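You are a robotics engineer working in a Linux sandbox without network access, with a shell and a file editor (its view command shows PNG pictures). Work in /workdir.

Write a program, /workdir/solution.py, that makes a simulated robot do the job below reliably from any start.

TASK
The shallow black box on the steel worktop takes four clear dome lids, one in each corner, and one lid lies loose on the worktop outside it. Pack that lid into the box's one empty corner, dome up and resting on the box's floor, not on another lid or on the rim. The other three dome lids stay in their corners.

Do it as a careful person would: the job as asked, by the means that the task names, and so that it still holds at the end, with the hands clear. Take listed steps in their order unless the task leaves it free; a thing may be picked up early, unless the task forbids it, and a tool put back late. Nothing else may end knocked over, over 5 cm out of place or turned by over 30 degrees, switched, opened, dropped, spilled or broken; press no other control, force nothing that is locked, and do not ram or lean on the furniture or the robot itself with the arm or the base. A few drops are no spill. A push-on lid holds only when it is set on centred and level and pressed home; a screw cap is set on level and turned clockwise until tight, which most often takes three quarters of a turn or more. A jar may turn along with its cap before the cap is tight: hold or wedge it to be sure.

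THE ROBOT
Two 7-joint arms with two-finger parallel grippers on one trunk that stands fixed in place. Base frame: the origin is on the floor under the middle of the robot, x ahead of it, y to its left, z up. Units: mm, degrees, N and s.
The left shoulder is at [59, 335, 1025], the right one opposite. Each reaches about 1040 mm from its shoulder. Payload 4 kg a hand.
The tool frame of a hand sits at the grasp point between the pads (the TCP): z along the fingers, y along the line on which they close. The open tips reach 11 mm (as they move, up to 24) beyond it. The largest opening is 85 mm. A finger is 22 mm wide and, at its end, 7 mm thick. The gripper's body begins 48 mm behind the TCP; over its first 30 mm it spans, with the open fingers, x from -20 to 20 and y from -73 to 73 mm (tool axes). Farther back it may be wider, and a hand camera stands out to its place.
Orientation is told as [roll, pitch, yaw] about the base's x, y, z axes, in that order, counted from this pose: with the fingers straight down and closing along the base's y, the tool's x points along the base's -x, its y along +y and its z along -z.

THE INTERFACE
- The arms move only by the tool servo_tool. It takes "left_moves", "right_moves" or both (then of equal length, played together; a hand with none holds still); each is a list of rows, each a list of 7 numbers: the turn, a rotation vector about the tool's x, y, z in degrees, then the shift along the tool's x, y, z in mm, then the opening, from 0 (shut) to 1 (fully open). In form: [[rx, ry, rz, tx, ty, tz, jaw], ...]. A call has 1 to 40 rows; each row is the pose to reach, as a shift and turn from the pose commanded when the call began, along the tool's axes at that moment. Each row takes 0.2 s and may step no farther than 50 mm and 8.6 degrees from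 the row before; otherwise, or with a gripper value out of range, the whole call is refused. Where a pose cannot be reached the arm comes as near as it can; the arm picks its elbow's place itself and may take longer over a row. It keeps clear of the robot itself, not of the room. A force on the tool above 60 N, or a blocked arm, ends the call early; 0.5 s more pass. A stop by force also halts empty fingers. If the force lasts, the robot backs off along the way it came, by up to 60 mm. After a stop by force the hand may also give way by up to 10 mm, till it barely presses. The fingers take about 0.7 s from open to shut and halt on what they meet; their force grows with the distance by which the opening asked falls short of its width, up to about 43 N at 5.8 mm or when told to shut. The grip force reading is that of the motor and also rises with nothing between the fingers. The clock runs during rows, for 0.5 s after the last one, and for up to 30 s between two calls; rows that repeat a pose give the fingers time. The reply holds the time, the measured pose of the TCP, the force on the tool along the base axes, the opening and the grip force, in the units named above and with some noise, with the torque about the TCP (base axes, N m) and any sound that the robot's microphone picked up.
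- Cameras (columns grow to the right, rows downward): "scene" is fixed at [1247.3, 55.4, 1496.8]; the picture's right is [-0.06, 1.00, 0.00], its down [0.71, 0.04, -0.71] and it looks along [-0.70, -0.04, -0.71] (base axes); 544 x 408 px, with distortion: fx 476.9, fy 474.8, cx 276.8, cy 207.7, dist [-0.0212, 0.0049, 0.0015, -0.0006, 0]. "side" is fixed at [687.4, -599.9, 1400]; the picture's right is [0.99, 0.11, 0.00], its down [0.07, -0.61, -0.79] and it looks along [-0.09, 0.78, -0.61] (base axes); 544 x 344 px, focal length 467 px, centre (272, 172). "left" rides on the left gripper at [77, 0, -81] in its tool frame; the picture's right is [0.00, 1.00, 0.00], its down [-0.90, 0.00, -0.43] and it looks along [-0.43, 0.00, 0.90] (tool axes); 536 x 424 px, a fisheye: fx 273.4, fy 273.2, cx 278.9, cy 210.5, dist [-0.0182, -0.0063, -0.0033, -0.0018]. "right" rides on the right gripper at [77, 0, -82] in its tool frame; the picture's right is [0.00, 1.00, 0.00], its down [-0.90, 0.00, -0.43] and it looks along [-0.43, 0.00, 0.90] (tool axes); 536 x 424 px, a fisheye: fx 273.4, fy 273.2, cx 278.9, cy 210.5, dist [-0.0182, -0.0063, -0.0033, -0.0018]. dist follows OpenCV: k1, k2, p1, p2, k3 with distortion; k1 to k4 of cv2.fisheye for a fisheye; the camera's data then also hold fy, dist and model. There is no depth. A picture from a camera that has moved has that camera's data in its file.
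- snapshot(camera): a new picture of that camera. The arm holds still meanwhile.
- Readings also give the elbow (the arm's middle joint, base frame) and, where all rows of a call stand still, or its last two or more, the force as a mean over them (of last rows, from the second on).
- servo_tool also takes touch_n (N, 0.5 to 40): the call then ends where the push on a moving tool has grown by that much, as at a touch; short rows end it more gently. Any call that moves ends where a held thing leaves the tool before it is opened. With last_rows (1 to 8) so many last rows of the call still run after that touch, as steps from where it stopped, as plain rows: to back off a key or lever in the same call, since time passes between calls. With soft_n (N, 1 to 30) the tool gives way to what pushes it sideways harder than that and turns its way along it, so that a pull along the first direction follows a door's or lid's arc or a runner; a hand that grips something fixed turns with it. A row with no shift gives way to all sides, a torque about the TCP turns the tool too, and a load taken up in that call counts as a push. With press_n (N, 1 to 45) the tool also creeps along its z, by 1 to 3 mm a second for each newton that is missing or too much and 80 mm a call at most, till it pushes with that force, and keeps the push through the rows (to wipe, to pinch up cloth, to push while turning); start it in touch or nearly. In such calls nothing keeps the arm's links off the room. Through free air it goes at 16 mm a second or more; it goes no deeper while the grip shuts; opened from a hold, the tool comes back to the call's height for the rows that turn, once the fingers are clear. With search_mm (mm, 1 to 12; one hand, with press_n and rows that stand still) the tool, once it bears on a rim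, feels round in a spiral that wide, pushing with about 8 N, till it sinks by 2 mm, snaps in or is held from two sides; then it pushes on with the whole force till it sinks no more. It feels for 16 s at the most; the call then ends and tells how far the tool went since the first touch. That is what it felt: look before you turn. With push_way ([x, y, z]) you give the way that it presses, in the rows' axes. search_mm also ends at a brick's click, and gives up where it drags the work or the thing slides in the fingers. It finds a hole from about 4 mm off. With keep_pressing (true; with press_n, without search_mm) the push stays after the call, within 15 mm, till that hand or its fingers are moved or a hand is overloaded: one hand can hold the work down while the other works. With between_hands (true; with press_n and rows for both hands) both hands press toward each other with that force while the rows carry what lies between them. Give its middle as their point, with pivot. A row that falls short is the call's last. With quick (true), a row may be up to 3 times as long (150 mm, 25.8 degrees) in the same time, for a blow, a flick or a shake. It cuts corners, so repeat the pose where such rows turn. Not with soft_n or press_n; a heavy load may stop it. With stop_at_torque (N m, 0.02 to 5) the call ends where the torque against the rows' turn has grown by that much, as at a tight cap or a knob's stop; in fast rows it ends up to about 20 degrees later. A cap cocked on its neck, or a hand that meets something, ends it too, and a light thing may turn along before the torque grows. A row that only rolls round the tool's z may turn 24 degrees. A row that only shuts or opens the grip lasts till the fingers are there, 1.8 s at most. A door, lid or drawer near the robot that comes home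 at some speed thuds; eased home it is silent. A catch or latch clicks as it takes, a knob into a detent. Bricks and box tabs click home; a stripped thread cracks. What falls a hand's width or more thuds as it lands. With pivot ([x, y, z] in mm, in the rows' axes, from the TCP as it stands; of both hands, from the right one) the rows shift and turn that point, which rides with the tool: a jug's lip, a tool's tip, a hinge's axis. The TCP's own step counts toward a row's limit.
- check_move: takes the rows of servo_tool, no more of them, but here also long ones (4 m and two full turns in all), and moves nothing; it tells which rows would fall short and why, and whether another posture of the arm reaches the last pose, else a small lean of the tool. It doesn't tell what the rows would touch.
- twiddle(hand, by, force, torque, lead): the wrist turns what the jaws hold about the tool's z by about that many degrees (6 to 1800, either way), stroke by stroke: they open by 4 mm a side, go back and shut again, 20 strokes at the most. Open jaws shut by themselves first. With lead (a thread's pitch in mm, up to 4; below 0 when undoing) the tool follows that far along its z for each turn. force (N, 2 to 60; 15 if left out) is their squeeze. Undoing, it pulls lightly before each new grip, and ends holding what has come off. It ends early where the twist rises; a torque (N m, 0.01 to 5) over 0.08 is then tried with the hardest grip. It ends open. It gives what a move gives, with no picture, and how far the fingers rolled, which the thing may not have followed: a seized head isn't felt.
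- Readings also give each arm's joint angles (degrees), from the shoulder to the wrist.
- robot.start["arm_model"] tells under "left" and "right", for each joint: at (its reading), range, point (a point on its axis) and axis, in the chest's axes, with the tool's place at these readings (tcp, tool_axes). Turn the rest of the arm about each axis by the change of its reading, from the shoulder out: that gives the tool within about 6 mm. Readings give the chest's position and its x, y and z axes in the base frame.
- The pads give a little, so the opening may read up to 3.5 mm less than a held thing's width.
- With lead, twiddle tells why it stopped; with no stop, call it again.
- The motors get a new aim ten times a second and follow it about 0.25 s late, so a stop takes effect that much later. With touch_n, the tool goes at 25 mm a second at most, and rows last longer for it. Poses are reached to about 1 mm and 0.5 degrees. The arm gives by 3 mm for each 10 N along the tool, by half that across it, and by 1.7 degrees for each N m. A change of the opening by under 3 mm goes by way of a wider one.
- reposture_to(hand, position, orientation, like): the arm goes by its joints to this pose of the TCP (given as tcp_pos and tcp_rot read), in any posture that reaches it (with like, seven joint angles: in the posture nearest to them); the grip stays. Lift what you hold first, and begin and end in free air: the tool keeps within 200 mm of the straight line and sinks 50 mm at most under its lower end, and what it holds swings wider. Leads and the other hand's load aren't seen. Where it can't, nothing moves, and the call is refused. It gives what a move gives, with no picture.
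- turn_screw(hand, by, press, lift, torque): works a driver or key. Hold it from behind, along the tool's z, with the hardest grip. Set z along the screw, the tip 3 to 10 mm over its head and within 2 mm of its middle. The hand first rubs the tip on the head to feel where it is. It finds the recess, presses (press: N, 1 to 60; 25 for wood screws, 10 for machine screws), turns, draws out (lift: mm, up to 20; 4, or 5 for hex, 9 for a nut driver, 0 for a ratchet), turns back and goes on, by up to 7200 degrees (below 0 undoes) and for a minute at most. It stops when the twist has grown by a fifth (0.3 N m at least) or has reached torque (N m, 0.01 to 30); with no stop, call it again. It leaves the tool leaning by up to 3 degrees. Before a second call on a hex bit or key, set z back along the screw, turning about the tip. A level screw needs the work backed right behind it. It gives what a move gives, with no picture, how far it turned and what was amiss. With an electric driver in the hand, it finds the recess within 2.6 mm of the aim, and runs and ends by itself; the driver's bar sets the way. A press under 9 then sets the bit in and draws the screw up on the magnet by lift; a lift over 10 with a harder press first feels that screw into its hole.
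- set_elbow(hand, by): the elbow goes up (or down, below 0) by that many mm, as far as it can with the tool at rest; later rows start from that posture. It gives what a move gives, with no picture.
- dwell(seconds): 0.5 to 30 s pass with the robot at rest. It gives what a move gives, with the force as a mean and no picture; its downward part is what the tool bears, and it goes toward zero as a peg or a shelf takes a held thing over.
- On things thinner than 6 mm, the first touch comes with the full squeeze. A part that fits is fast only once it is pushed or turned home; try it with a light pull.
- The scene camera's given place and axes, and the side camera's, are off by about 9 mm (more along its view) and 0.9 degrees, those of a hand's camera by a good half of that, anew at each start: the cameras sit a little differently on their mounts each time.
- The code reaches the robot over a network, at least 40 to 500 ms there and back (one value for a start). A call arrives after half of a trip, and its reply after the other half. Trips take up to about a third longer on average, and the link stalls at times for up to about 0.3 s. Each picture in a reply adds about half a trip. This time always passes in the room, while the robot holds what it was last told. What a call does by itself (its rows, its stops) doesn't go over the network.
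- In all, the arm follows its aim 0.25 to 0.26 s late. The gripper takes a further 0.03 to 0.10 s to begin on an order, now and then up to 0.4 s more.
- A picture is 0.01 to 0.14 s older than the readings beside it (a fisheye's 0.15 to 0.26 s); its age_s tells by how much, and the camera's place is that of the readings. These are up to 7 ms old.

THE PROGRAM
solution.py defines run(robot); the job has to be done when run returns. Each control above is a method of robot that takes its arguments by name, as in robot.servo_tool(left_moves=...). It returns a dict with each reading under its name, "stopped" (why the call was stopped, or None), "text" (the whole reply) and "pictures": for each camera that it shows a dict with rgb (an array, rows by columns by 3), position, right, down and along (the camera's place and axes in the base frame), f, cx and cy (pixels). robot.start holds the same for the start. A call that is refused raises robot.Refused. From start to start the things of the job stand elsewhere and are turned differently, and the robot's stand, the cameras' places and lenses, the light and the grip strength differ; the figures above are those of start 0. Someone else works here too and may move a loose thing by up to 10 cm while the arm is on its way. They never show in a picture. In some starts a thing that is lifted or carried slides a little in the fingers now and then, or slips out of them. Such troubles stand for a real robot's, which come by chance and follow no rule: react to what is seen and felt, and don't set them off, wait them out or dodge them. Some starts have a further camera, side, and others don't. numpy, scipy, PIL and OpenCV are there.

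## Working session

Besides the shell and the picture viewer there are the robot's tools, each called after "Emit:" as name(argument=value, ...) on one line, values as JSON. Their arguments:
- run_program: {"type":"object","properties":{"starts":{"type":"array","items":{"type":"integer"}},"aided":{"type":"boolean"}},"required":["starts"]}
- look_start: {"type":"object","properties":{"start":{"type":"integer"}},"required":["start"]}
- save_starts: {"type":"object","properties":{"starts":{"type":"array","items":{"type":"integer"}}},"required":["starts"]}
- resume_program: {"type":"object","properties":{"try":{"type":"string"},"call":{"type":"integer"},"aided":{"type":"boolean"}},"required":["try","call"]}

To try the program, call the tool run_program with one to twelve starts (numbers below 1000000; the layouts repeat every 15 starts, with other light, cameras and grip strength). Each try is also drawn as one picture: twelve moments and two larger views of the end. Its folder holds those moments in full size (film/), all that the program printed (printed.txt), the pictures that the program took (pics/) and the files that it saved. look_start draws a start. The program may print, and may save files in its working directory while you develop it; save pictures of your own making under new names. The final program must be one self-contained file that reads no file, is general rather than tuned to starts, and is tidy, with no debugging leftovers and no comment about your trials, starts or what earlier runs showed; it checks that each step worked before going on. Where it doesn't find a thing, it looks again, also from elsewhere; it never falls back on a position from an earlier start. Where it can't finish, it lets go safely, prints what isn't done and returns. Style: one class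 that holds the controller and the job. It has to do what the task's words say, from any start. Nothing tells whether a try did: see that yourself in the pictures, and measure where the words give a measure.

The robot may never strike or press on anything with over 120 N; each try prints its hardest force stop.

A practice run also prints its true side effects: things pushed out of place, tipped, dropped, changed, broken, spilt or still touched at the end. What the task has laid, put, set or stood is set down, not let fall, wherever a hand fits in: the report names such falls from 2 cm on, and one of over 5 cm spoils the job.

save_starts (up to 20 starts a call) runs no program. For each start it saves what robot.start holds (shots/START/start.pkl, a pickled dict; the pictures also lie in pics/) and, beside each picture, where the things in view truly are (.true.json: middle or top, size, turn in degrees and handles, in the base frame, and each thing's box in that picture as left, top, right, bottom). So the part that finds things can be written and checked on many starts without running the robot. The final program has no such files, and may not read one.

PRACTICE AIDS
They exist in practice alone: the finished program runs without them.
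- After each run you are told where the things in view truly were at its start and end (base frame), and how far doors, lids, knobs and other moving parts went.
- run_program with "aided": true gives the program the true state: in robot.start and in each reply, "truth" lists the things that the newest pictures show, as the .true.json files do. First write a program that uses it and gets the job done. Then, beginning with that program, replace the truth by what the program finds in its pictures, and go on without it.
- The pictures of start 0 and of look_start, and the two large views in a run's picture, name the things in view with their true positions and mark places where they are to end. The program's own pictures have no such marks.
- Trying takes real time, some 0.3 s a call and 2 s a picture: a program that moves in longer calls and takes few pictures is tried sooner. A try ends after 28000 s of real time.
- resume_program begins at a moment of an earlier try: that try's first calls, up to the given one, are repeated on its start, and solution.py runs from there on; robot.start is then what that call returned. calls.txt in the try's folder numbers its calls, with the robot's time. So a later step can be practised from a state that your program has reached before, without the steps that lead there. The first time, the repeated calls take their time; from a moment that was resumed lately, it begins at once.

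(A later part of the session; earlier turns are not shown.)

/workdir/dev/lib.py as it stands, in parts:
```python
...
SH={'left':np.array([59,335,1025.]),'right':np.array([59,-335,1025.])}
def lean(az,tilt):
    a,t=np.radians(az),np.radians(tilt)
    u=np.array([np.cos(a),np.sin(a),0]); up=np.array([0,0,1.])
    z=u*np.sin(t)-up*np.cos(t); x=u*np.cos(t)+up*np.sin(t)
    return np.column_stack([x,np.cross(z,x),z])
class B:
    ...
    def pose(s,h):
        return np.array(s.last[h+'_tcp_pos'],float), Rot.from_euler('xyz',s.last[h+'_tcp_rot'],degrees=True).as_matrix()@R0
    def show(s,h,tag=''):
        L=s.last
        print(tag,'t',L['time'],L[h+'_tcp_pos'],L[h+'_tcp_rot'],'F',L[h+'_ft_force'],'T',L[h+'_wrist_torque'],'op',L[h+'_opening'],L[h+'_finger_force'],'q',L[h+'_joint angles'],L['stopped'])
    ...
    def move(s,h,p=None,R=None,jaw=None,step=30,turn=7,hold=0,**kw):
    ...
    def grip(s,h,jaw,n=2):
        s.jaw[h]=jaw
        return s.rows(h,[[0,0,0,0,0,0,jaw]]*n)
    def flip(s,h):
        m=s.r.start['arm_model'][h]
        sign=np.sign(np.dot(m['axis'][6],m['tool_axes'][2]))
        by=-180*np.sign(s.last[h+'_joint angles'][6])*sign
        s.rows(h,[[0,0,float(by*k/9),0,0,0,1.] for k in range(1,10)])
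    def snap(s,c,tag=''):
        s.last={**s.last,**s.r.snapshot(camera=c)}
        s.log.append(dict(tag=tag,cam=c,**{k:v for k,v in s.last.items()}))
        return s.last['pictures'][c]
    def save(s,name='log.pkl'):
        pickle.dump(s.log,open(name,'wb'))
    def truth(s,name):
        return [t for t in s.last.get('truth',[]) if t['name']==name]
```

View /workdir/viz/z.png

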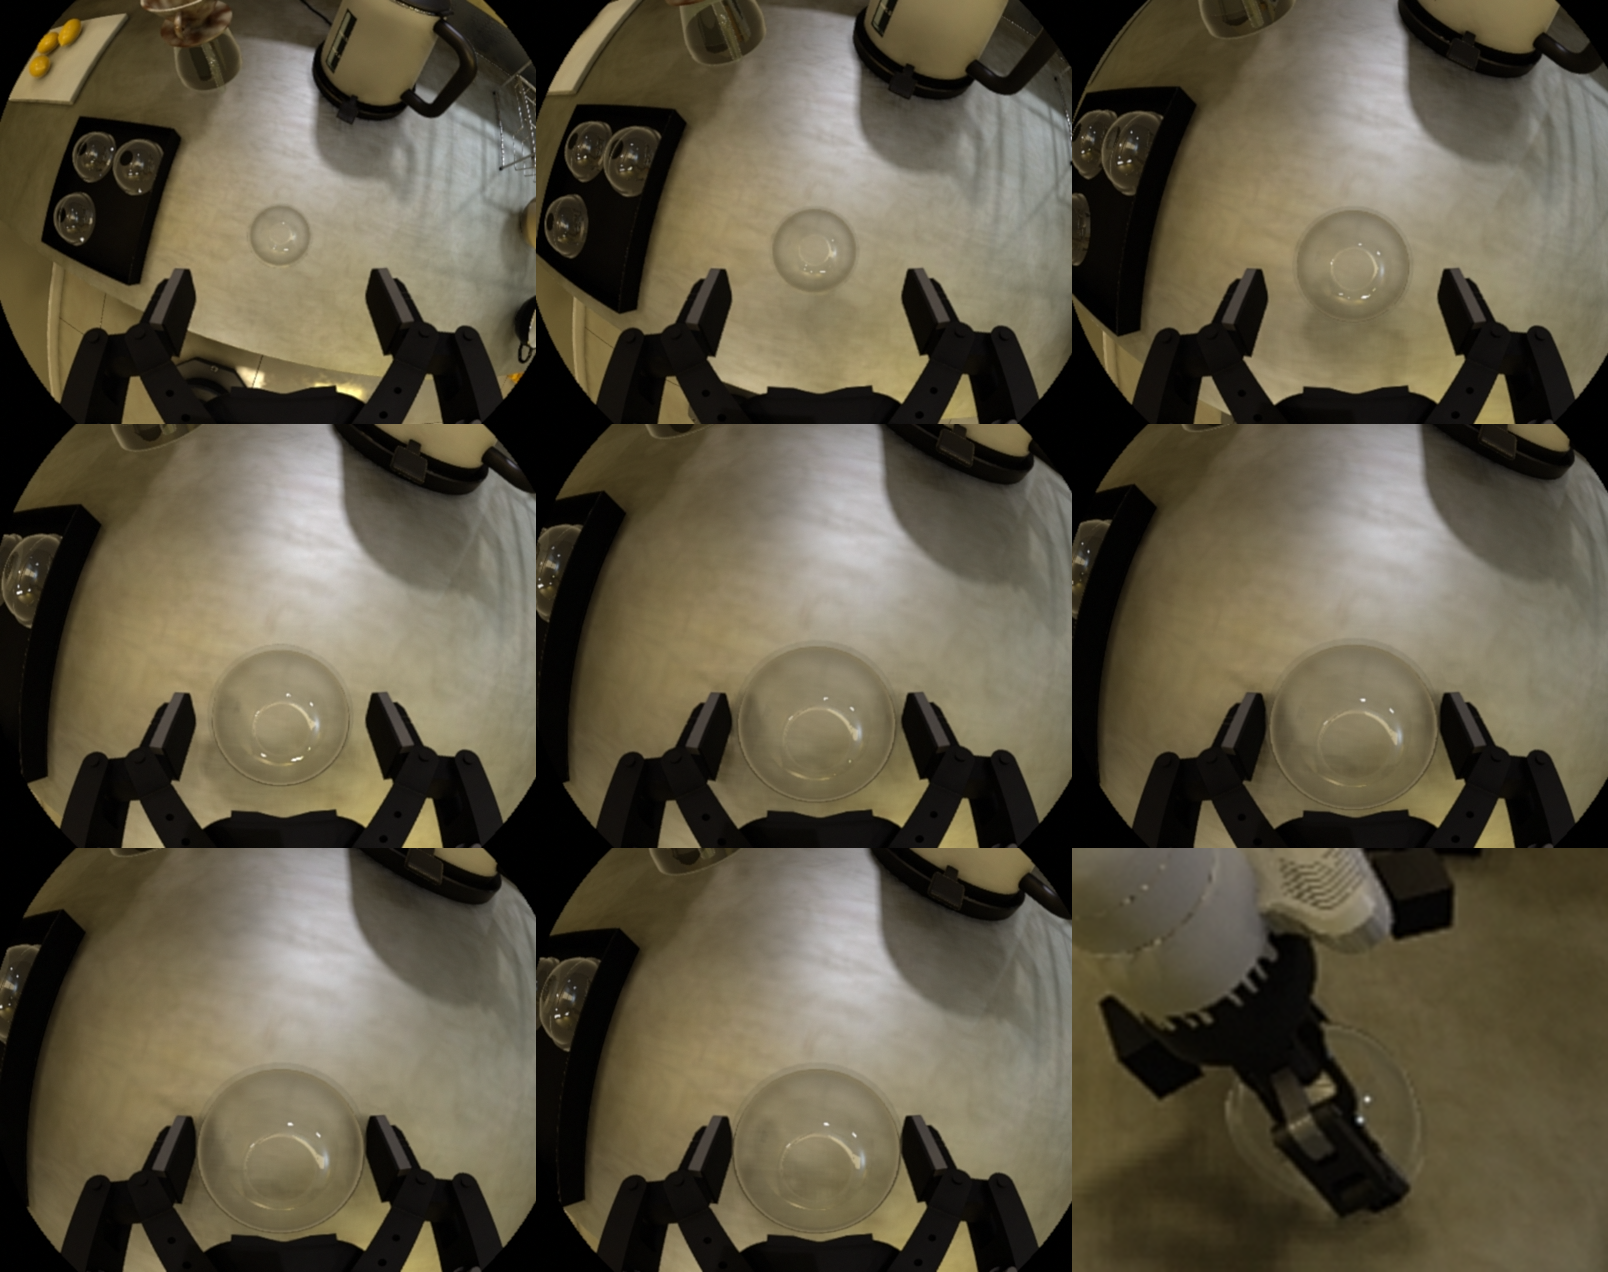

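```bash
cd /workdir; cat > dev/e2.py <<'E'
def run(robot):
    b=B(robot); h='right'
    def lidnow():
        b.snap('scene')
        L=[t for t in b.truth('dome lid') if t['centre'][1]<0][0]
        return L
    lid=lidnow()
    c=np.array(lid['centre']); c[2]=800
    b.flip(h)
    az=np.degrees(np.arctan2(*(c-SH[h])[1::-1]))
    R=lean(az,35)
    low=R@np.array([-11,0,11.])
    b.move(h,c+[0,0,100],R)
    for hh in (24,20,17,14,11,8,6,4):
        c=np.array(lidnow()['centre']); c[2]=800
        b.move(h,c+[0,0,50]-low,R,jaw=1,step=15)
        b.move(h,c+[0,0,hh]-low,R,jaw=1,step=8,touch_n=3)
        b.move(h,c+[0,0,hh]-low,R,jaw=1); b.show(h,f'h{hh}')
        # close slowly until force
        for w in np.arange(82,50,-3.2):
            b.grip(h,w/85.)
            print('   ask',round(w,1),b.last[h+'_opening'],b.last[h+'_finger_force'],b.last[h+'_ft_force'])
            if b.last[h+'_finger_force']>14: break
        b.move(h,b.pose(h)[0]+[0,0,15],step=5);b.show(h,'  lift')
        L=lidnow(); print('   ',L['centre'],L['tilt'],L['foot_top_z'])
        b.move(h,b.pose(h)[0]+[0,0,-18],step=3,touch_n=2);b.show(h,'  down')
        b.grip(h,1.)
        b.move(h,c+[0,0,50]-low,R,jaw=1,step=10)
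        L=lidnow(); print('   ',L['centre'],L['tilt'],L['foot_top_z'])
E
cat dev/lib.py dev/e2.py > solution.py
```

```text
(no output)
```

Emit:
run_program(starts=[0], aided=true)

```text
start 0: the program ran to its end; ended at 125 s after 112 calls; force stops 0; side effects: none; picture: runs/004_start0/film.png
truly, at the start (base frame, mm): dome lid middle [820.0, -122.0, 822.0], turned -117.0 degrees; lid caddy middle [802.0, 164.0, 818.0], turned 2.0 degrees; dome lid middle [745.0, 212.0, 825.0], turned 2.0 degrees; dome lid middle [855.0, 216.0, 825.0], turned 2.0 degrees; dome lid middle [859.0, 116.0, 825.0], turned 2.0 degrees
truly, at the end (base frame, mm): dome lid middle [822.0, -119.0, 822.0], turned -113.0 degrees; lid caddy middle [802.0, 164.0, 818.0], turned 2.0 degrees; kettle switch middle [1007.0, -167.0, 838.0], turned to 0.0 degrees (shut 0.0, open 14.0); dome lid middle [859.0, 116.0, 825.0], turned 2.0 degrees; kettle middle [1096.0, -210.0, 914.0], turned -130.0 degrees; glass coffee server middle [1045.0, 58.0, 856.0], turned -140.0 degrees; kettle base middle [1117.0, -186.0, 811.0], turned -130.0 degrees; coffee dripper middle [1049.0, 66.0, 946.0], turned -160.0 degrees; dome lid middle [745.0, 212.0, 825.0], turned 2.0 degrees; kettle lid middle [1115.0, -189.0, 1015.0], turned to -0.0 degrees (shut 0.0, open 82.0); dome lid middle [855.0, 216.0, 825.0], turned 2.0 degrees; top bar cabinet drawer middle [913.0, -400.0, 677.0], slid to 0.0 (shut 0.0, open 475.0); kettle base cord middle [1256.0, -102.0, 812.0]; second bar cabinet drawer middle [913.0, -400.0, 545.0], slid to 0.0 (shut 0.0, open 475.0)
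truly, parts that move: kettle switch turns from 0 (shut) to 14 (open) degrees: 0 at the start, 0 to 0 on the way, 0 at the end; kettle lid turns from 0 (shut) to 82 (open) degrees: -0 at the start, -0 to -0 on the way, -0 at the end; top bar cabinet drawer slides from 0 (shut) to 475 (open) mm: 0 at the start, 0 to 0 on the way, 0 at the end; second bar cabinet drawer slides from 0 (shut) to 475 (open) mm: 0 at the start, 0 to 0 on the way, 0 at the end; right bar fridge door turns from 0 (shut) to 105 (open) degrees: 0 at the start, 0 to 0 on the way, 0 at the end
 [823.3, -118.0, 822.4] [0.4, 34.9, -164.0] F [0.2, -0.3, -0.1] T [0.0, 0.0, 0.02] op 85.3 0.1 q [36.1, 63.8, 46.9, 67.9, -71.0, 37.1, 43.7] None
   ask 82.0 82.5 0.2 [-0.1, -0.4, -0.2]
   ask 78.8 81.6 11.6 [0.2, -0.3, 1.1]
   ask 75.6 81.6 32.2 [-1.7, 0.2, -0.3]
  lift t 91.9 [823.1, -117.5, 838.3] [0.4, 34.9, -164.0] F [0.3, -0.3, -0.8] T [0.01, -0.01, -0.01] op 81.6 31.6 q [36.4, 62.6, 47.8, 67.4, -69.3, 38.5, 42.1] None
    [821.0, -118.0, 837.0] 0 [815.0, 860.0]
  down t 94.2 [823.3, -117.9, 823.1] [0.3, 34.9, -164.1] F [0.0, 0.1, 0.8] T [-0.02, 0.03, 0.01] op 81.6 32.3 q [35.9, 63.6, 46.4, 67.8, -70.3, 36.9, 43.3] stopped in row 6 (right hand): the force on the tool changed by as much as was asked; the commanded pose now lies on the row's line, as far along as the tool got
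    [821.0, -118.0, 822.0] 0 [800.0, 843.0]
h6 t 101.5 [824.1, -116.8, 822.1] [0.2, 35.0, -164.3] F [0.2, -0.1, -0.5] T [0.05, 0.01, 0.02] op 85.1 0.1 q [36.0, 63.9, 46.6, 67.6, -70.7, 37.0, 43.2] None
   ask 82.0 82.3 0.1 [0.0, -0.4, 0.0]
   ask 78.8 81.5 11.2 [-0.7, -0.1, 0.6]
   ask 75.6 81.5 32.2 [0.0, -0.4, -0.3]
  lift t 106.0 [823.5, -116.4, 836.9] [0.2, 35.0, -164.2] F [0.3, -0.3, -0.4] T [-0.07, -0.02, -0.03] op 81.5 32.2 q [36.3, 62.7, 47.4, 67.3, -69.2, 38.3, 41.9] None
    [821.0, -117.0, 836.0] 0 [814.0, 859.0]
  down t 108.3 [824.4, -116.9, 822.2] [0.3, 35.0, -164.2] F [-0.8, 0.1, 1.2] T [-0.04, -0.01, 0.01] op 81.5 31.8 q [35.8, 63.7, 46.2, 67.5, -70.1, 36.7, 43.0] stopped in row 6 (right hand): the force on the tool changed by as much as was asked; the commanded pose now lies on the row's line, as far along as the tool got
    [822.0, -118.0, 822.0] 0 [800.0, 843.0]
h4 t 115.6 [824.6, -117.5, 819.4] [-0.3, 35.1, -164.6] F [0.8, -0.2, -0.2] T [-0.01, -0.01, 0.02] op 85.2 0.1 q [35.2, 63.7, 45.1, 67.7, -70.5, 36.2, 43.7] None
   ask 82.0 82.9 1.8 [-0.8, 0.3, -0.6]
   ask 78.8 82.9 20.9 [0.1, -0.3, 0.3]
  lift t 119.3 [824.9, -117.8, 835.1] [-0.3, 35.1, -164.5] F [0.0, 0.1, 0.4] T [-0.01, 0.01, -0.05] op 82.9 21.8 q [35.5, 62.5, 46.0, 67.3, -68.9, 37.6, 42.2] None
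    [822.0, -119.0, 837.0] 1 [815.0, 860.0]
  down t 121.8 [825.0, -118.0, 819.6] [-0.2, 35.1, -164.5] F [-0.5, -0.6, 0.5] T [-0.01, -0.02, 0.03] op 82.9 22.0 q [35.0, 63.5, 44.6, 67.7, -69.8, 35.9, 43.5] stopped in row 7 (right hand): the force on the tool changed by as much as was asked; the commanded pose now lies on the row's line, as far along as the tool got
    [822.0, -119.0, 822.0] 0 [800.0, 843.0]
```

```bash
cd /workdir; d=$(ls -d runs/* | tail -1); sed 's/ q \[[^]]*\]//' $d/printed.txt | cut -c1-200
```

```text
h24 t 12.4 [823.2, -121.2, 838.7] [-0.1, 34.7, -164.4] F [0.4, -0.9, -0.5] T [-0.01, 0.01, 0.01] op 85.3 0.0 None
   ask 82.0 82.2 0.0 [0.7, -0.4, -0.7]
   ask 78.8 79.0 0.0 [-0.2, -1.1, -0.1]
   ask 75.6 76.1 0.0 [0.7, -0.3, 0.6]
   ask 72.4 73.6 1.1 [-0.4, 0.2, 0.5]
   ask 69.2 73.6 21.1 [0.2, -0.3, -0.5]
  lift t 19.5 [824.0, -122.6, 853.6] [0.0, 34.7, -164.4] F [0.3, 0.0, -0.7] T [-0.04, 0.01, 0.02] op 73.6 21.6 None
    [821.0, -123.0, 837.0] 0 [815.0, 859.0]
  down t 21.8 [823.9, -122.2, 838.4] [-0.1, 34.7, -164.4] F [-0.6, -0.4, 0.7] T [0.0, 0.0, -0.02] op 73.6 21.3 stopped in row 6 (right hand): the force on the tool changed by as much as was asked; the
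    [821.0, -122.0, 822.0] 0 [800.0, 843.0]
h20 t 28.3 [824.5, -120.4, 836.3] [0.2, 35.0, -164.2] F [-0.1, 0.0, 0.6] T [-0.04, -0.01, 0.01] op 85.5 0.1 None
   ask 82.0 82.3 0.1 [0.1, 0.3, -0.8]
   ask 78.8 79.4 0.1 [0.0, 0.0, -0.1]
   ask 75.6 76.7 0.1 [-0.3, -0.4, 0.4]
   ask 72.4 74.1 5.4 [-0.2, 0.0, 0.6]
   ask 69.2 73.7 25.8 [0.4, 1.1, 0.5]
  lift t 34.9 [824.7, -121.3, 850.2] [0.4, 35.0, -164.1] F [0.0, 0.1, -0.5] T [0.01, -0.03, 0.03] op 73.7 26.0 None
    [820.0, -122.0, 836.0] 1 [814.0, 859.0]
  down t 37.1 [824.8, -120.8, 836.4] [0.3, 35.0, -164.1] F [0.4, 0.3, 0.5] T [-0.01, 0.01, -0.01] op 73.7 25.9 stopped in row 6 (right hand): the force on the tool changed by as much as was asked; the
    [820.0, -122.0, 822.0] 0 [800.0, 843.0]
h17 t 43.5 [822.6, -120.8, 832.3] [0.6, 35.1, -163.9] F [-0.8, 0.8, 0.1] T [0.02, 0.0, -0.01] op 85.1 0.1 None
   ask 82.0 82.6 0.2 [0.1, -0.6, -0.2]
   ask 78.8 79.2 0.1 [-0.2, -0.3, -0.4]
   ask 75.6 77.4 6.9 [-0.5, -0.9, 0.6]
   ask 72.4 77.4 23.6 [0.7, -1.0, -0.3]
  lift t 49.7 [821.9, -120.5, 847.9] [0.5, 34.7, -163.9] F [0.5, 0.0, -1.1] T [-0.03, -0.01, 0.0] op 77.4 23.3 None
    [819.0, -121.0, 838.0] 1 [815.0, 860.0]
  down t 52.2 [822.0, -121.0, 832.5] [0.4, 34.6, -164.0] F [-0.3, 0.3, 1.1] T [0.0, 0.01, -0.02] op 77.4 23.5 stopped in row 7 (right hand): the force on the tool changed by as much as was asked; the 
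    [819.0, -121.0, 822.0] 0 [800.0, 843.0]
h14 t 59.1 [822.1, -119.7, 829.9] [0.0, 35.1, -164.6] F [-0.4, -0.2, 0.4] T [0.0, 0.02, -0.01] op 85.1 0.1 None
   ask 82.0 82.6 0.1 [0.1, -0.6, 0.4]
   ask 78.8 79.4 0.0 [-0.1, -0.1, -0.3]
   ask 75.6 77.8 11.0 [0.1, -0.1, -0.1]
   ask 72.4 77.8 28.0 [0.0, -0.7, -0.5]
  lift t 64.4 [822.1, -119.2, 845.2] [0.0, 35.1, -164.7] F [0.2, 0.3, -0.6] T [0.02, 0.02, 0.0] op 77.8 28.4 None
    [820.0, -120.0, 837.0] 0 [815.0, 859.0]
  down t 66.7 [822.9, -119.4, 830.1] [0.0, 35.1, -164.7] F [0.8, -0.3, 0.0] T [-0.03, -0.01, 0.0] op 77.8 28.5 stopped in row 6 (right hand): the force on the tool changed by as much as was asked; the
    [821.0, -120.0, 822.0] 0 [800.0, 843.0]
h11 t 73.5 [823.6, -119.4, 826.2] [-0.2, 34.7, -164.3] F [0.0, -0.2, -0.1] T [0.01, -0.02, 0.02] op 85.3 0.0 None
   ask 82.0 82.6 0.1 [-0.2, -0.5, 0.0]
   ask 78.8 79.4 1.2 [-0.9, -0.1, -0.3]
   ask 75.6 79.4 21.7 [-0.6, -0.3, 0.8]
  lift t 78.2 [823.2, -118.1, 842.8] [-0.2, 34.7, -164.2] F [-0.7, 0.4, -0.9] T [-0.01, 0.01, -0.02] op 79.4 21.5 None
    [821.0, -118.0, 838.0] 0 [816.0, 861.0]
  down t 80.5 [823.4, -118.4, 826.8] [-0.2, 34.7, -164.3] F [0.4, 0.1, 0.1] T [0.01, 0.0, -0.01] op 79.4 21.9 stopped in row 6 (right hand): the force on the tool changed by as much as was asked; the 
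    [821.0, -118.0, 822.0] 0 [800.0, 843.0]
h8 t 87.4 [823.3, -118.0, 822.4] [0.4, 34.9, -164.0] F [0.2, -0.3, -0.1] T [0.0, 0.0, 0.02] op 85.3 0.1 None
   ask 82.0 82.5 0.2 [-0.1, -0.4, -0.2]
   ask 78.8 81.6 11.6 [0.2, -0.3, 1.1]
   ask 75.6 81.6 32.2 [-1.7, 0.2, -0.3]
  lift t 91.9 [823.1, -117.5, 838.3] [0.4, 34.9, -164.0] F [0.3, -0.3, -0.8] T [0.01, -0.01, -0.01] op 81.6 31.6 None
    [821.0, -118.0, 837.0] 0 [815.0, 860.0]
  down t 94.2 [823.3, -117.9, 823.1] [0.3, 34.9, -164.1] F [0.0, 0.1, 0.8] T [-0.02, 0.03, 0.01] op 81.6 32.3 stopped in row 6 (right hand): the force on the tool changed by as much as was asked; the 
    [821.0, -118.0, 822.0] 0 [800.0, 843.0]
h6 t 101.5 [824.1, -116.8, 822.1] [0.2, 35.0, -164.3] F [0.2, -0.1, -0.5] T [0.05, 0.01, 0.02] op 85.1 0.1 None
   ask 82.0 82.3 0.1 [0.0, -0.4, 0.0]
   ask 78.8 81.5 11.2 [-0.7, -0.1, 0.6]
   ask 75.6 81.5 32.2 [0.0, -0.4, -0.3]
  lift t 106.0 [823.5, -116.4, 836.9] [0.2, 35.0, -164.2] F [0.3, -0.3, -0.4] T [-0.07, -0.02, -0.03] op 81.5 32.2 None
    [821.0, -117.0, 836.0] 0 [814.0, 859.0]
  down t 108.3 [824.4, -116.9, 822.2] [0.3, 35.0, -164.2] F [-0.8, 0.1, 1.2] T [-0.04, -0.01, 0.01] op 81.5 31.8 stopped in row 6 (right hand): the force on the tool changed by as much as was asked; t
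    [822.0, -118.0, 822.0] 0 [800.0, 843.0]
h4 t 115.6 [824.6, -117.5, 819.4] [-0.3, 35.1, -164.6] F [0.8, -0.2, -0.2] T [-0.01, -0.01, 0.02] op 85.2 0.1 None
   ask 82.0 82.9 1.8 [-0.8, 0.3, -0.6]
   ask 78.8 82.9 20.9 [0.1, -0.3, 0.3]
  lift t 119.3 [824.9, -117.8, 835.1] [-0.3, 35.1, -164.5] F [0.0, 0.1, 0.4] T [-0.01, 0.01, -0.05] op 82.9 21.8 None
    [822.0, -119.0, 837.0] 1 [815.0, 860.0]
  down t 121.8 [825.0, -118.0, 819.6] [-0.2, 35.1, -164.5] F [-0.5, -0.6, 0.5] T [-0.01, -0.02, 0.03] op 82.9 22.0 stopped in row 7 (right hand): the force on the tool changed by as much as was asked;
    [822.0, -119.0, 822.0] 0 [800.0, 843.0]
```

```bash
cd /workdir; cat > dev/e3.py <<'E'
def both(b,goals,step=35,turn=7.5):
    D={}
    n=1
    for h,(p,R) in goals.items():
        p0,Rc=b.pose(h); d=Rc.T@(np.array(p)-p0); rv=Rot.from_matrix(Rc.T@R).as_rotvec(degrees=True)
        D[h]=(d,rv); n=int(max(n,np.ceil(np.linalg.norm(d)/step),np.ceil(np.linalg.norm(rv)/turn)))
    b.last=b.r.servo_tool(**{h+'_moves':[[*map(float,rv*k/n),*map(float,d*k/n),1.] for k in range(1,n+1)] for h,(d,rv) in D.items()})
def tilt_for(h,p,lo=30):
    r=np.linalg.norm((p-SH[h])[:2])
    for t in range(lo,70,2):
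        if np.hypot(r-310*np.sin(np.radians(t)),p[2]+310*np.cos(np.radians(t))-1025)<712: return t
    return 70
def run(robot):
    b=B(robot)
    b.log.append(dict(tag='start',cam=None,**robot.start))
    mv={}
    for h in SH:
        m=robot.start['arm_model'][h]
        by=-180*np.sign(b.last[h+'_joint angles'][6])*np.sign(np.dot(m['axis'][6],m['tool_axes'][2]))
        mv[h+'_moves']=[[0,0,float(by*k/9),0,0,0,1.] for k in range(1,10)]
    b.last=robot.servo_tool(**mv)
    both(b,{'left':([700,230,1080],lean(0,40)),'right':([700,-230,1080],lean(0,40))})
    for h in SH: b.show(h,'survey')
    T=list(robot.start['truth'])
    for c in ['left','right']:
        b.snap(c,'survey'); T=b.last['truth']+T
    lid=[t for t in T if t['name']=='dome lid' and t['foot_top_z'][0]<801.5][0]
    box=[t for t in T if t['name']=='lid caddy'][0]
    for th,zs in((lid,(170,70)),(box,(220,110))):
        c=np.array(th['centre']); c[2]=800
        h='left' if c[1]>0 else 'right'; o='left' if h=='right' else 'right'
        az=np.degrees(np.arctan2(*(c-SH[h])[1::-1]))
        R=lean(az,max(tilt_for(h,c+[0,0,z],36) for z in zs))
        u=R[:,2]*[1,1,0]; u/=np.linalg.norm(u)
        both(b,{o:([560,np.sign(SH[o][1])*380,1080],lean(0,30))})
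        for z in zs:
            b.move(h,c+[0,0,z]-u*0.35*z,R); b.show(h,th['name']); b.snap(h,th['name'])
        b.move(h,c+[0,0,200]-u*100,R)
    b.save()
E
cat dev/lib.py dev/e3.py > solution.py
```

```text
(no output)
```

Emit:
run_program(starts=[1,2,3,5,6,7], aided=true)

```text
start 1: the program ran to its end; ended at 23 s after 16 calls; force stops 0; side effects: none; picture: runs/005_start1/film.png
truly, at the start (base frame, mm): dome lid middle [808.0, -329.0, 822.0], turned -158.0 degrees; lid caddy middle [852.0, 292.0, 818.0], turned -102.0 degrees; dome lid middle [792.0, 249.0, 825.0], turned -102.0 degrees
truly, at the end (base frame, mm): dome lid middle [808.0, -329.0, 822.0], turned -158.0 degrees; lid caddy middle [852.0, 292.0, 818.0], turned -102.0 degrees; dome lid middle [792.0, 249.0, 825.0], turned -102.0 degrees; dome lid middle [889.0, 228.0, 825.0], turned -102.0 degrees; dome lid middle [912.0, 335.0, 825.0], turned -102.0 degrees; coffee dripper middle [1100.0, 116.0, 946.0], turned -160.0 degrees; coffee cup middle [811.0, -587.0, 834.0], turned -178.0 degrees; glass coffee server middle [1095.0, 107.0, 856.0], turned -140.0 degrees
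truly, parts that move: kettle switch turns from 0 (shut) to 14 (open) degrees: 0 at the start, 0 to 0 on the way, 0 at the end; kettle lid turns from 0 (shut) to 82 (open) degrees: -0 at the start, -0 to -0 on the way, -0 at the end
survey t 7.2 [699.3, 230.4, 1080.1] [0.0, 39.9, 179.9] F [-0.5, 0.0, -0.2] T [-0.03, 0.02, 0.03] op 85.2 0.1 q [56.8, 36.7, 76.6, 88.6, -54.7, 46.9, 30.1] None
survey t 7.2 [700.0, -232.0, 1080.1] [0.1, 39.6, 180.0] F [0.8, 0.0, 0.0] T [-0.01, -0.01, 0.04] op 85.3 0.0 q [-23.1, 33.1, -59.4, 85.1, 60.0, 49.7, -52.7] None
dome lid t 11.5 [749.7, -328.3, 968.7] [-0.4, 36.0, -179.7] F [-1.8, -0.1, 0.6] T [-0.06, 0.03, -0.04] op 85.3 0.0 q [-30.3, 46.2, -56.1, 84.4, 65.7, 41.4, -45.7] None
dome lid t 13.3 [784.7, -331.4, 869.9] [0.1, 36.2, -179.5] F [0.6, -0.7, 0.3] T [0.02, -0.03, 0.0] op 85.3 0.0 q [-24.5, 54.9, -46.2, 82.9, 76.3, 33.0, -54.5] None
lid caddy t 19.4 [775.1, 299.6, 1021.5] [0.1, 35.8, 177.1] F [-0.1, 1.4, 0.6] T [-0.07, 0.01, -0.04] op 85.2 0.0 q [34.0, 45.5, 64.6, 75.9, -62.6, 53.2, 39.5] None
lid caddy t 21.0 [815.5, 290.6, 908.2] [0.0, 36.4, 176.8] F [0.2, 1.2, -0.8] T [-0.01, 0.0, 0.04] op 85.2 0.2 q [29.9, 55.7, 56.6, 76.1, -73.3, 43.3, 46.6] None

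start 2: the program ran to its end; ended at 23 s after 16 calls; force stops 0; side effects: none; picture: runs/005_start2/film.png
truly, at the start (base frame, mm): dome lid middle [803.0, -130.0, 822.0], turned -83.0 degrees; lid caddy middle [773.0, 253.0, 818.0], turned -176.0 degrees; dome lid middle [715.0, 299.0, 825.0], turned -176.0 degrees; dome lid middle [722.0, 199.0, 825.0], turned -176.0 degrees; dome lid middle [831.0, 207.0, 825.0], turned -176.0 degrees; coffee cup middle [761.0, -587.0, 834.0], turned -178.0 degrees
truly, at the end (base frame, mm): dome lid middle [861.0, -187.0, 822.0], turned -84.0 degrees; lid caddy middle [773.0, 253.0, 818.0], turned -176.0 degrees; dome lid middle [715.0, 299.0, 825.0], turned -176.0 degrees; dome lid middle [722.0, 199.0, 825.0], turned -176.0 degrees; dome lid middle [831.0, 207.0, 825.0], turned -176.0 degrees; coffee cup middle [761.0, -587.0, 834.0], turned -178.0 degrees; coffee dripper middle [1049.0, 116.0, 946.0], turned -160.0 degrees; glass coffee server middle [1045.0, 108.0, 856.0], turned -140.0 degrees
truly, parts that move: kettle switch turns from 0 (shut) to 14 (open) degrees: 0 at the start, 0 to 0 on the way, 0 at the end; kettle lid turns from 0 (shut) to 82 (open) degrees: -0 at the start, -0 to -0 on the way, -0 at the end
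survey t 6.8 [699.6, 230.0, 1079.6] [0.0, 39.7, -179.8] F [0.4, 0.4, -0.1] T [0.0, -0.01, 0.0] op 85.3 0.1 q [-27.1, 39.6, -72.6, 85.1, 71.0, 57.9, -58.3] None
survey t 6.8 [698.9, -228.4, 1081.0] [0.0, 39.7, -179.9] F [0.3, 1.2, -0.2] T [0.0, -0.03, -0.02] op 85.2 0.0 q [-24.5, 34.8, -63.7, 85.2, 63.4, 51.9, -54.6] None
dome lid t 11.2 [745.7, -145.4, 967.5] [0.3, 35.8, -164.6] F [0.6, 0.3, -0.7] T [0.03, -0.01, -0.02] op 85.2 0.1 q [-14.7, 50.5, -60.3, 79.5, 69.7, 46.6, -45.3] None
dome lid t 12.7 [780.4, -135.6, 870.3] [0.0, 36.1, -164.8] F [-1.0, 0.3, 1.3] T [0.0, 0.01, 0.0] op 85.2 0.1 q [-10.2, 59.6, -52.7, 77.4, 78.7, 38.9, -51.7] None
lid caddy t 19.4 [692.5, 263.2, 1021.4] [0.1, 35.8, 173.3] F [0.8, 0.3, 0.9] T [0.0, 0.01, 0.03] op 85.3 0.1 q [-34.7, 45.2, -75.1, 90.0, 70.9, 53.0, -49.2] None
lid caddy t 20.8 [736.1, 257.5, 909.7] [-0.1, 36.2, 173.3] F [-0.4, 0.9, 0.2] T [-0.01, -0.04, 0.03] op 85.3 0.1 q [-27.6, 54.6, -63.3, 90.9, 85.2, 43.9, -59.7] None

start 3: the program ran to its end; ended at 26 s after 16 calls; force stops 0; side effects: none; picture: runs/005_start3/film.png
truly, at the start (base frame, mm): dome lid middle [766.0, -25.0, 822.0], turned -31.0 degrees; lid caddy middle [808.0, 373.0, 818.0], turned 120.0 degrees; dome lid middle [737.0, 395.0, 825.0], turned 120.0 degrees; dome lid middle [793.0, 300.0, 825.0], turned 120.0 degrees; dome lid middle [824.0, 446.0, 825.0], turned 120.0 degrees; coffee cup middle [811.0, -537.0, 834.0], turned -178.0 degrees
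truly, at the end (base frame, mm): dome lid middle [766.0, -25.0, 822.0], turned -31.0 degrees; lid caddy middle [808.0, 373.0, 818.0], turned 120.0 degrees; dome lid middle [737.0, 395.0, 825.0], turned 120.0 degrees; dome lid middle [793.0, 300.0, 825.0], turned 120.0 degrees; dome lid middle [824.0, 446.0, 825.0], turned 120.0 degrees; coffee cup middle [811.0, -537.0, 834.0], turned -178.0 degrees; coffee dripper middle [1100.0, 166.0, 946.0], turned -160.0 degrees
truly, parts that move: kettle switch turns from 0 (shut) to 14 (open) degrees: 0 at the start, 0 to 0 on the way, 0 at the end; kettle lid turns from 0 (shut) to 82 (open) degrees: -0 at the start, -0 to -0 on the way, -0 at the end
survey t 7.2 [698.9, 229.5, 1078.0] [0.1, 39.8, 179.7] F [0.0, -0.9, 0.0] T [0.02, 0.0, 0.0] op 85.3 0.0 q [41.9, 24.9, 44.0, 88.4, -23.0, 34.3, 7.9] None
survey t 7.2 [702.0, -232.1, 1080.4] [-0.1, 39.9, 180.0] F [-0.4, 0.8, 0.2] T [-0.01, -0.03, -0.02] op 85.2 0.1 q [-16.4, 28.1, -44.9, 85.4, 48.8, 42.7, -46.1] None
dome lid t 13.1 [710.2, -48.3, 970.0] [-0.1, 36.0, -156.5] F [-0.3, 0.0, -0.8] T [0.0, 0.01, 0.0] op 85.2 0.0 q [-1.7, 44.5, -46.7, 80.2, 56.3, 38.3, -39.1] None
dome lid t 14.7 [745.3, -33.4, 870.6] [-0.1, 36.1, -156.5] F [-1.1, 0.4, 1.1] T [-0.01, 0.02, -0.05] op 85.2 0.1 q [3.8, 54.2, -38.2, 77.6, 64.3, 29.7, -45.8] None
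lid caddy t 22.9 [730.8, 370.0, 1019.1] [0.0, 35.9, -177.3] F [0.0, 0.4, 0.7] T [0.0, -0.07, -0.03] op 85.3 0.0 q [20.4, 31.9, 39.2, 85.7, -39.3, 36.9, 30.6] None
lid caddy t 24.4 [768.3, 371.7, 914.1] [-0.1, 36.0, -177.3] F [0.3, 0.8, 0.8] T [0.01, 0.02, 0.0] op 85.3 0.0 q [12.7, 42.0, 28.0, 86.0, -47.5, 25.1, 38.5] None

start 5: the program ran to its end; ended at 26 s after 16 calls; force stops 0; side effects: none; picture: runs/005_start5/film.png
truly, at the start (base frame, mm): dome lid middle [853.0, -204.0, 822.0], turned 100.0 degrees; lid caddy middle [901.0, 291.0, 818.0], turned -11.0 degrees; dome lid middle [857.0, 351.0, 825.0], turned -11.0 degrees
truly, at the end (base frame, mm): dome lid middle [853.0, -204.0, 822.0], turned 100.0 degrees; lid caddy middle [901.0, 291.0, 818.0], turned -11.0 degrees; dome lid middle [857.0, 351.0, 825.0], turned -11.0 degrees; dome lid middle [945.0, 231.0, 825.0], turned -11.0 degrees; dome lid middle [965.0, 329.0, 825.0], turned -11.0 degrees; coffee dripper middle [1150.0, 166.0, 946.0], turned -160.0 degrees; glass coffee server middle [1145.0, 157.0, 856.0], turned -140.0 degrees; coffee cup middle [861.0, -537.0, 834.0], turned -178.0 degrees
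truly, parts that move: kettle switch turns from 0 (shut) to 14 (open) degrees: 0 at the start, 0 to 0 on the way, 0 at the end; kettle lid turns from 0 (shut) to 82 (open) degrees: -0 at the start, -0 to -0 on the way, -0 at the end; second bar cabinet drawer slides from 0 (shut) to 475 (open) mm: 0 at the start, 0 to 0 on the way, 0 at the end
survey t 7.1 [699.7, 229.2, 1078.1] [0.0, 39.8, 179.8] F [0.1, -1.0, -0.3] T [0.03, 0.02, -0.05] op 85.1 0.1 q [58.6, 43.3, 86.8, 88.6, -65.0, 54.6, 35.6] None
survey t 7.1 [704.9, -231.2, 1080.5] [0.1, 39.3, 179.5] F [0.1, 0.4, 0.0] T [0.05, 0.02, 0.02] op 85.2 0.1 q [-23.9, 35.9, -63.8, 83.6, 63.8, 53.4, -54.3] None
dome lid t 11.9 [793.2, -213.9, 969.6] [0.1, 36.1, -170.7] F [0.0, 0.8, -0.3] T [0.01, -0.02, 0.01] op 85.2 0.0 q [-17.9, 53.6, -59.7, 72.1, 68.5, 48.4, -40.8] None
dome lid t 13.9 [830.2, -208.8, 869.3] [-0.4, 36.3, -170.7] F [-0.9, -0.4, -0.1] T [0.03, 0.09, 0.03] op 85.2 0.1 q [-14.3, 63.1, -53.5, 69.2, 75.5, 40.6, -44.5] None
lid caddy t 21.9 [824.1, 295.0, 1018.3] [-0.4, 35.8, 176.7] F [0.2, -0.5, -0.4] T [-0.01, 0.0, 0.04] op 85.1 0.1 q [30.8, 54.7, 72.2, 63.5, -70.7, 61.6, 35.6] None
lid caddy t 23.9 [864.2, 292.7, 908.8] [0.0, 36.0, 177.3] F [0.5, 0.5, 0.3] T [0.0, 0.02, 0.02] op 85.1 0.0 q [27.5, 64.7, 66.9, 61.9, -78.2, 53.4, 38.1] None

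start 6: the program ran to its end; ended at 21 s after 16 calls; force stops 0; side effects: none; picture: runs/005_start6/film.png
truly, at the start (base frame, mm): dome lid middle [829.0, -258.0, 822.0], turned -46.0 degrees; lid caddy middle [903.0, 309.0, 818.0], turned 6.0 degrees; dome lid middle [843.0, 353.0, 825.0], turned 6.0 degrees
truly, at the end (base frame, mm): dome lid middle [829.0, -258.0, 822.0], turned -46.0 degrees; lid caddy middle [903.0, 309.0, 818.0], turned 6.0 degrees; dome lid middle [843.0, 353.0, 825.0], turned 6.0 degrees; dome lid middle [953.0, 364.0, 825.0], turned 6.0 degrees; dome lid middle [963.0, 265.0, 825.0], turned 6.0 degrees; coffee dripper middle [1150.0, 116.0, 946.0], turned -160.0 degrees; glass coffee server middle [1145.0, 107.0, 856.0], turned -140.0 degrees; coffee cup middle [861.0, -587.0, 834.0], turned -178.0 degrees; lemon middle [1124.0, 588.0, 850.0]
truly, parts that move: kettle switch turns from 0 (shut) to 14 (open) degrees: 0 at the start, 0 to 0 on the way, 0 at the end; second bar cabinet drawer slides from 0 (shut) to 475 (open) mm: 0 at the start, 0 to 0 on the way, 0 at the end
survey t 7.1 [699.2, 230.7, 1079.5] [-0.2, 40.0, -180.0] F [0.0, -0.2, 0.3] T [0.05, 0.03, -0.06] op 85.0 0.1 q [58.8, 43.3, 87.2, 88.9, -65.1, 54.5, 35.6] None
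survey t 7.1 [700.3, -229.2, 1077.8] [0.4, 39.8, 180.0] F [0.7, 0.1, -0.2] T [0.01, 0.01, 0.01] op 85.2 0.0 q [-24.6, 36.1, -65.4, 85.2, 65.9, 53.4, -56.3] None
dome lid t 10.6 [771.0, -263.3, 969.9] [0.2, 36.1, -173.8] F [0.6, 1.0, -0.1] T [-0.01, 0.01, -0.05] op 85.2 0.1 q [-25.0, 51.8, -62.4, 78.7, 71.1, 47.7, -44.7] None
dome lid t 12.1 [804.3, -260.6, 870.3] [-0.3, 36.0, -174.6] F [0.2, -0.3, 0.4] T [-0.02, -0.01, -0.01] op 85.2 0.0 q [-20.7, 60.7, -55.0, 77.1, 80.2, 40.3, -51.6] None
lid caddy t 18.4 [826.0, 311.1, 1020.5] [0.0, 35.7, 178.5] F [0.6, 0.4, 0.0] T [0.01, 0.02, 0.02] op 85.0 0.0 q [29.1, 54.6, 71.9, 62.6, -70.2, 61.9, 34.5] None
lid caddy t 19.9 [865.0, 310.0, 910.7] [-0.1, 36.4, 177.9] F [-0.5, -1.6, 0.4] T [0.03, 0.01, 0.01] op 85.0 0.0 q [26.2, 64.3, 66.6, 62.5, -78.7, 53.1, 39.6] None

start 7: the program ran to its end; ended at 30 s after 16 calls; force stops 0; side effects: none; picture: runs/005_start7/film.png
truly, at the start (base frame, mm): dome lid middle [797.0, -180.0, 822.0], turned -99.0 degrees; lid caddy middle [866.0, 116.0, 818.0], turned 95.0 degrees; dome lid middle [811.0, 166.0, 825.0], turned 95.0 degrees; dome lid middle [821.0, 57.0, 825.0], turned 95.0 degrees
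truly, at the end (base frame, mm): dome lid middle [806.0, -277.0, 822.0], turned -102.0 degrees; lid caddy middle [866.0, 116.0, 818.0], turned 95.0 degrees; dome lid middle [811.0, 166.0, 825.0], turned 95.0 degrees; dome lid middle [821.0, 57.0, 825.0], turned 95.0 degrees; dome lid middle [911.0, 175.0, 825.0], turned 95.0 degrees; coffee dripper middle [1099.0, 66.0, 946.0], turned -160.0 degrees; glass coffee server middle [1095.0, 57.0, 856.0], turned -140.0 degrees; coffee cup middle [811.0, -637.0, 834.0], turned -178.0 degrees
truly, parts that move: kettle switch turns from 0 (shut) to 14 (open) degrees: 0 at the start, 0 to 0 on the way, 0 at the end; kettle lid turns from 0 (shut) to 82 (open) degrees: -0 at the start, -0 to -0 on the way, -0 at the end
survey t 5.9 [698.5, 227.0, 1078.9] [0.0, 39.8, 180.0] F [0.0, -0.2, 0.9] T [-0.01, -0.01, -0.05] op 85.2 0.0 q [58.8, 41.9, 85.0, 88.6, -62.8, 53.0, 34.1] None
survey t 5.9 [702.1, -227.3, 1078.9] [0.1, 39.6, -179.6] F [-0.3, 0.2, 0.6] T [-0.01, 0.05, -0.01] op 85.2 0.0 q [43.0, 25.9, 46.0, 87.3, -24.8, 35.5, 8.9] None
dome lid t 12.3 [739.0, -192.1, 969.2] [0.1, 36.0, -168.1] F [0.6, 1.2, 0.5] T [-0.02, 0.01, 0.01] op 85.2 0.0 q [28.4, 35.9, 28.4, 85.8, -37.0, 29.3, 29.3] None
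dome lid t 14.8 [772.9, -184.6, 870.7] [0.1, 36.1, -168.2] F [-0.3, -0.2, 0.7] T [-0.04, 0.05, -0.03] op 85.2 0.1 q [21.9, 46.4, 18.7, 83.9, -42.0, 18.9, 34.8] None
lid caddy t 24.2 [792.3, 137.7, 1015.8] [0.0, 35.7, 164.9] F [-0.4, -0.5, -0.8] T [0.01, 0.0, -0.01] op 85.2 0.2 q [43.1, 53.0, 69.8, 65.7, -68.7, 59.7, 36.3] None
lid caddy t 27.4 [826.7, 126.2, 912.8] [0.1, 36.1, 164.9] F [0.7, -0.4, 0.5] T [-0.02, 0.0, -0.02] op 85.2 0.0 q [40.2, 62.0, 63.9, 65.3, -76.2, 51.2, 40.3] None
```

```bash
cd /workdir; sed -i 's/^def run(robot):/def run(robot):\n    B.show=lambda *a:None/' dev/e3.py; cat dev/lib.py dev/e3.py > solution.py
```

```text
(no output)
```

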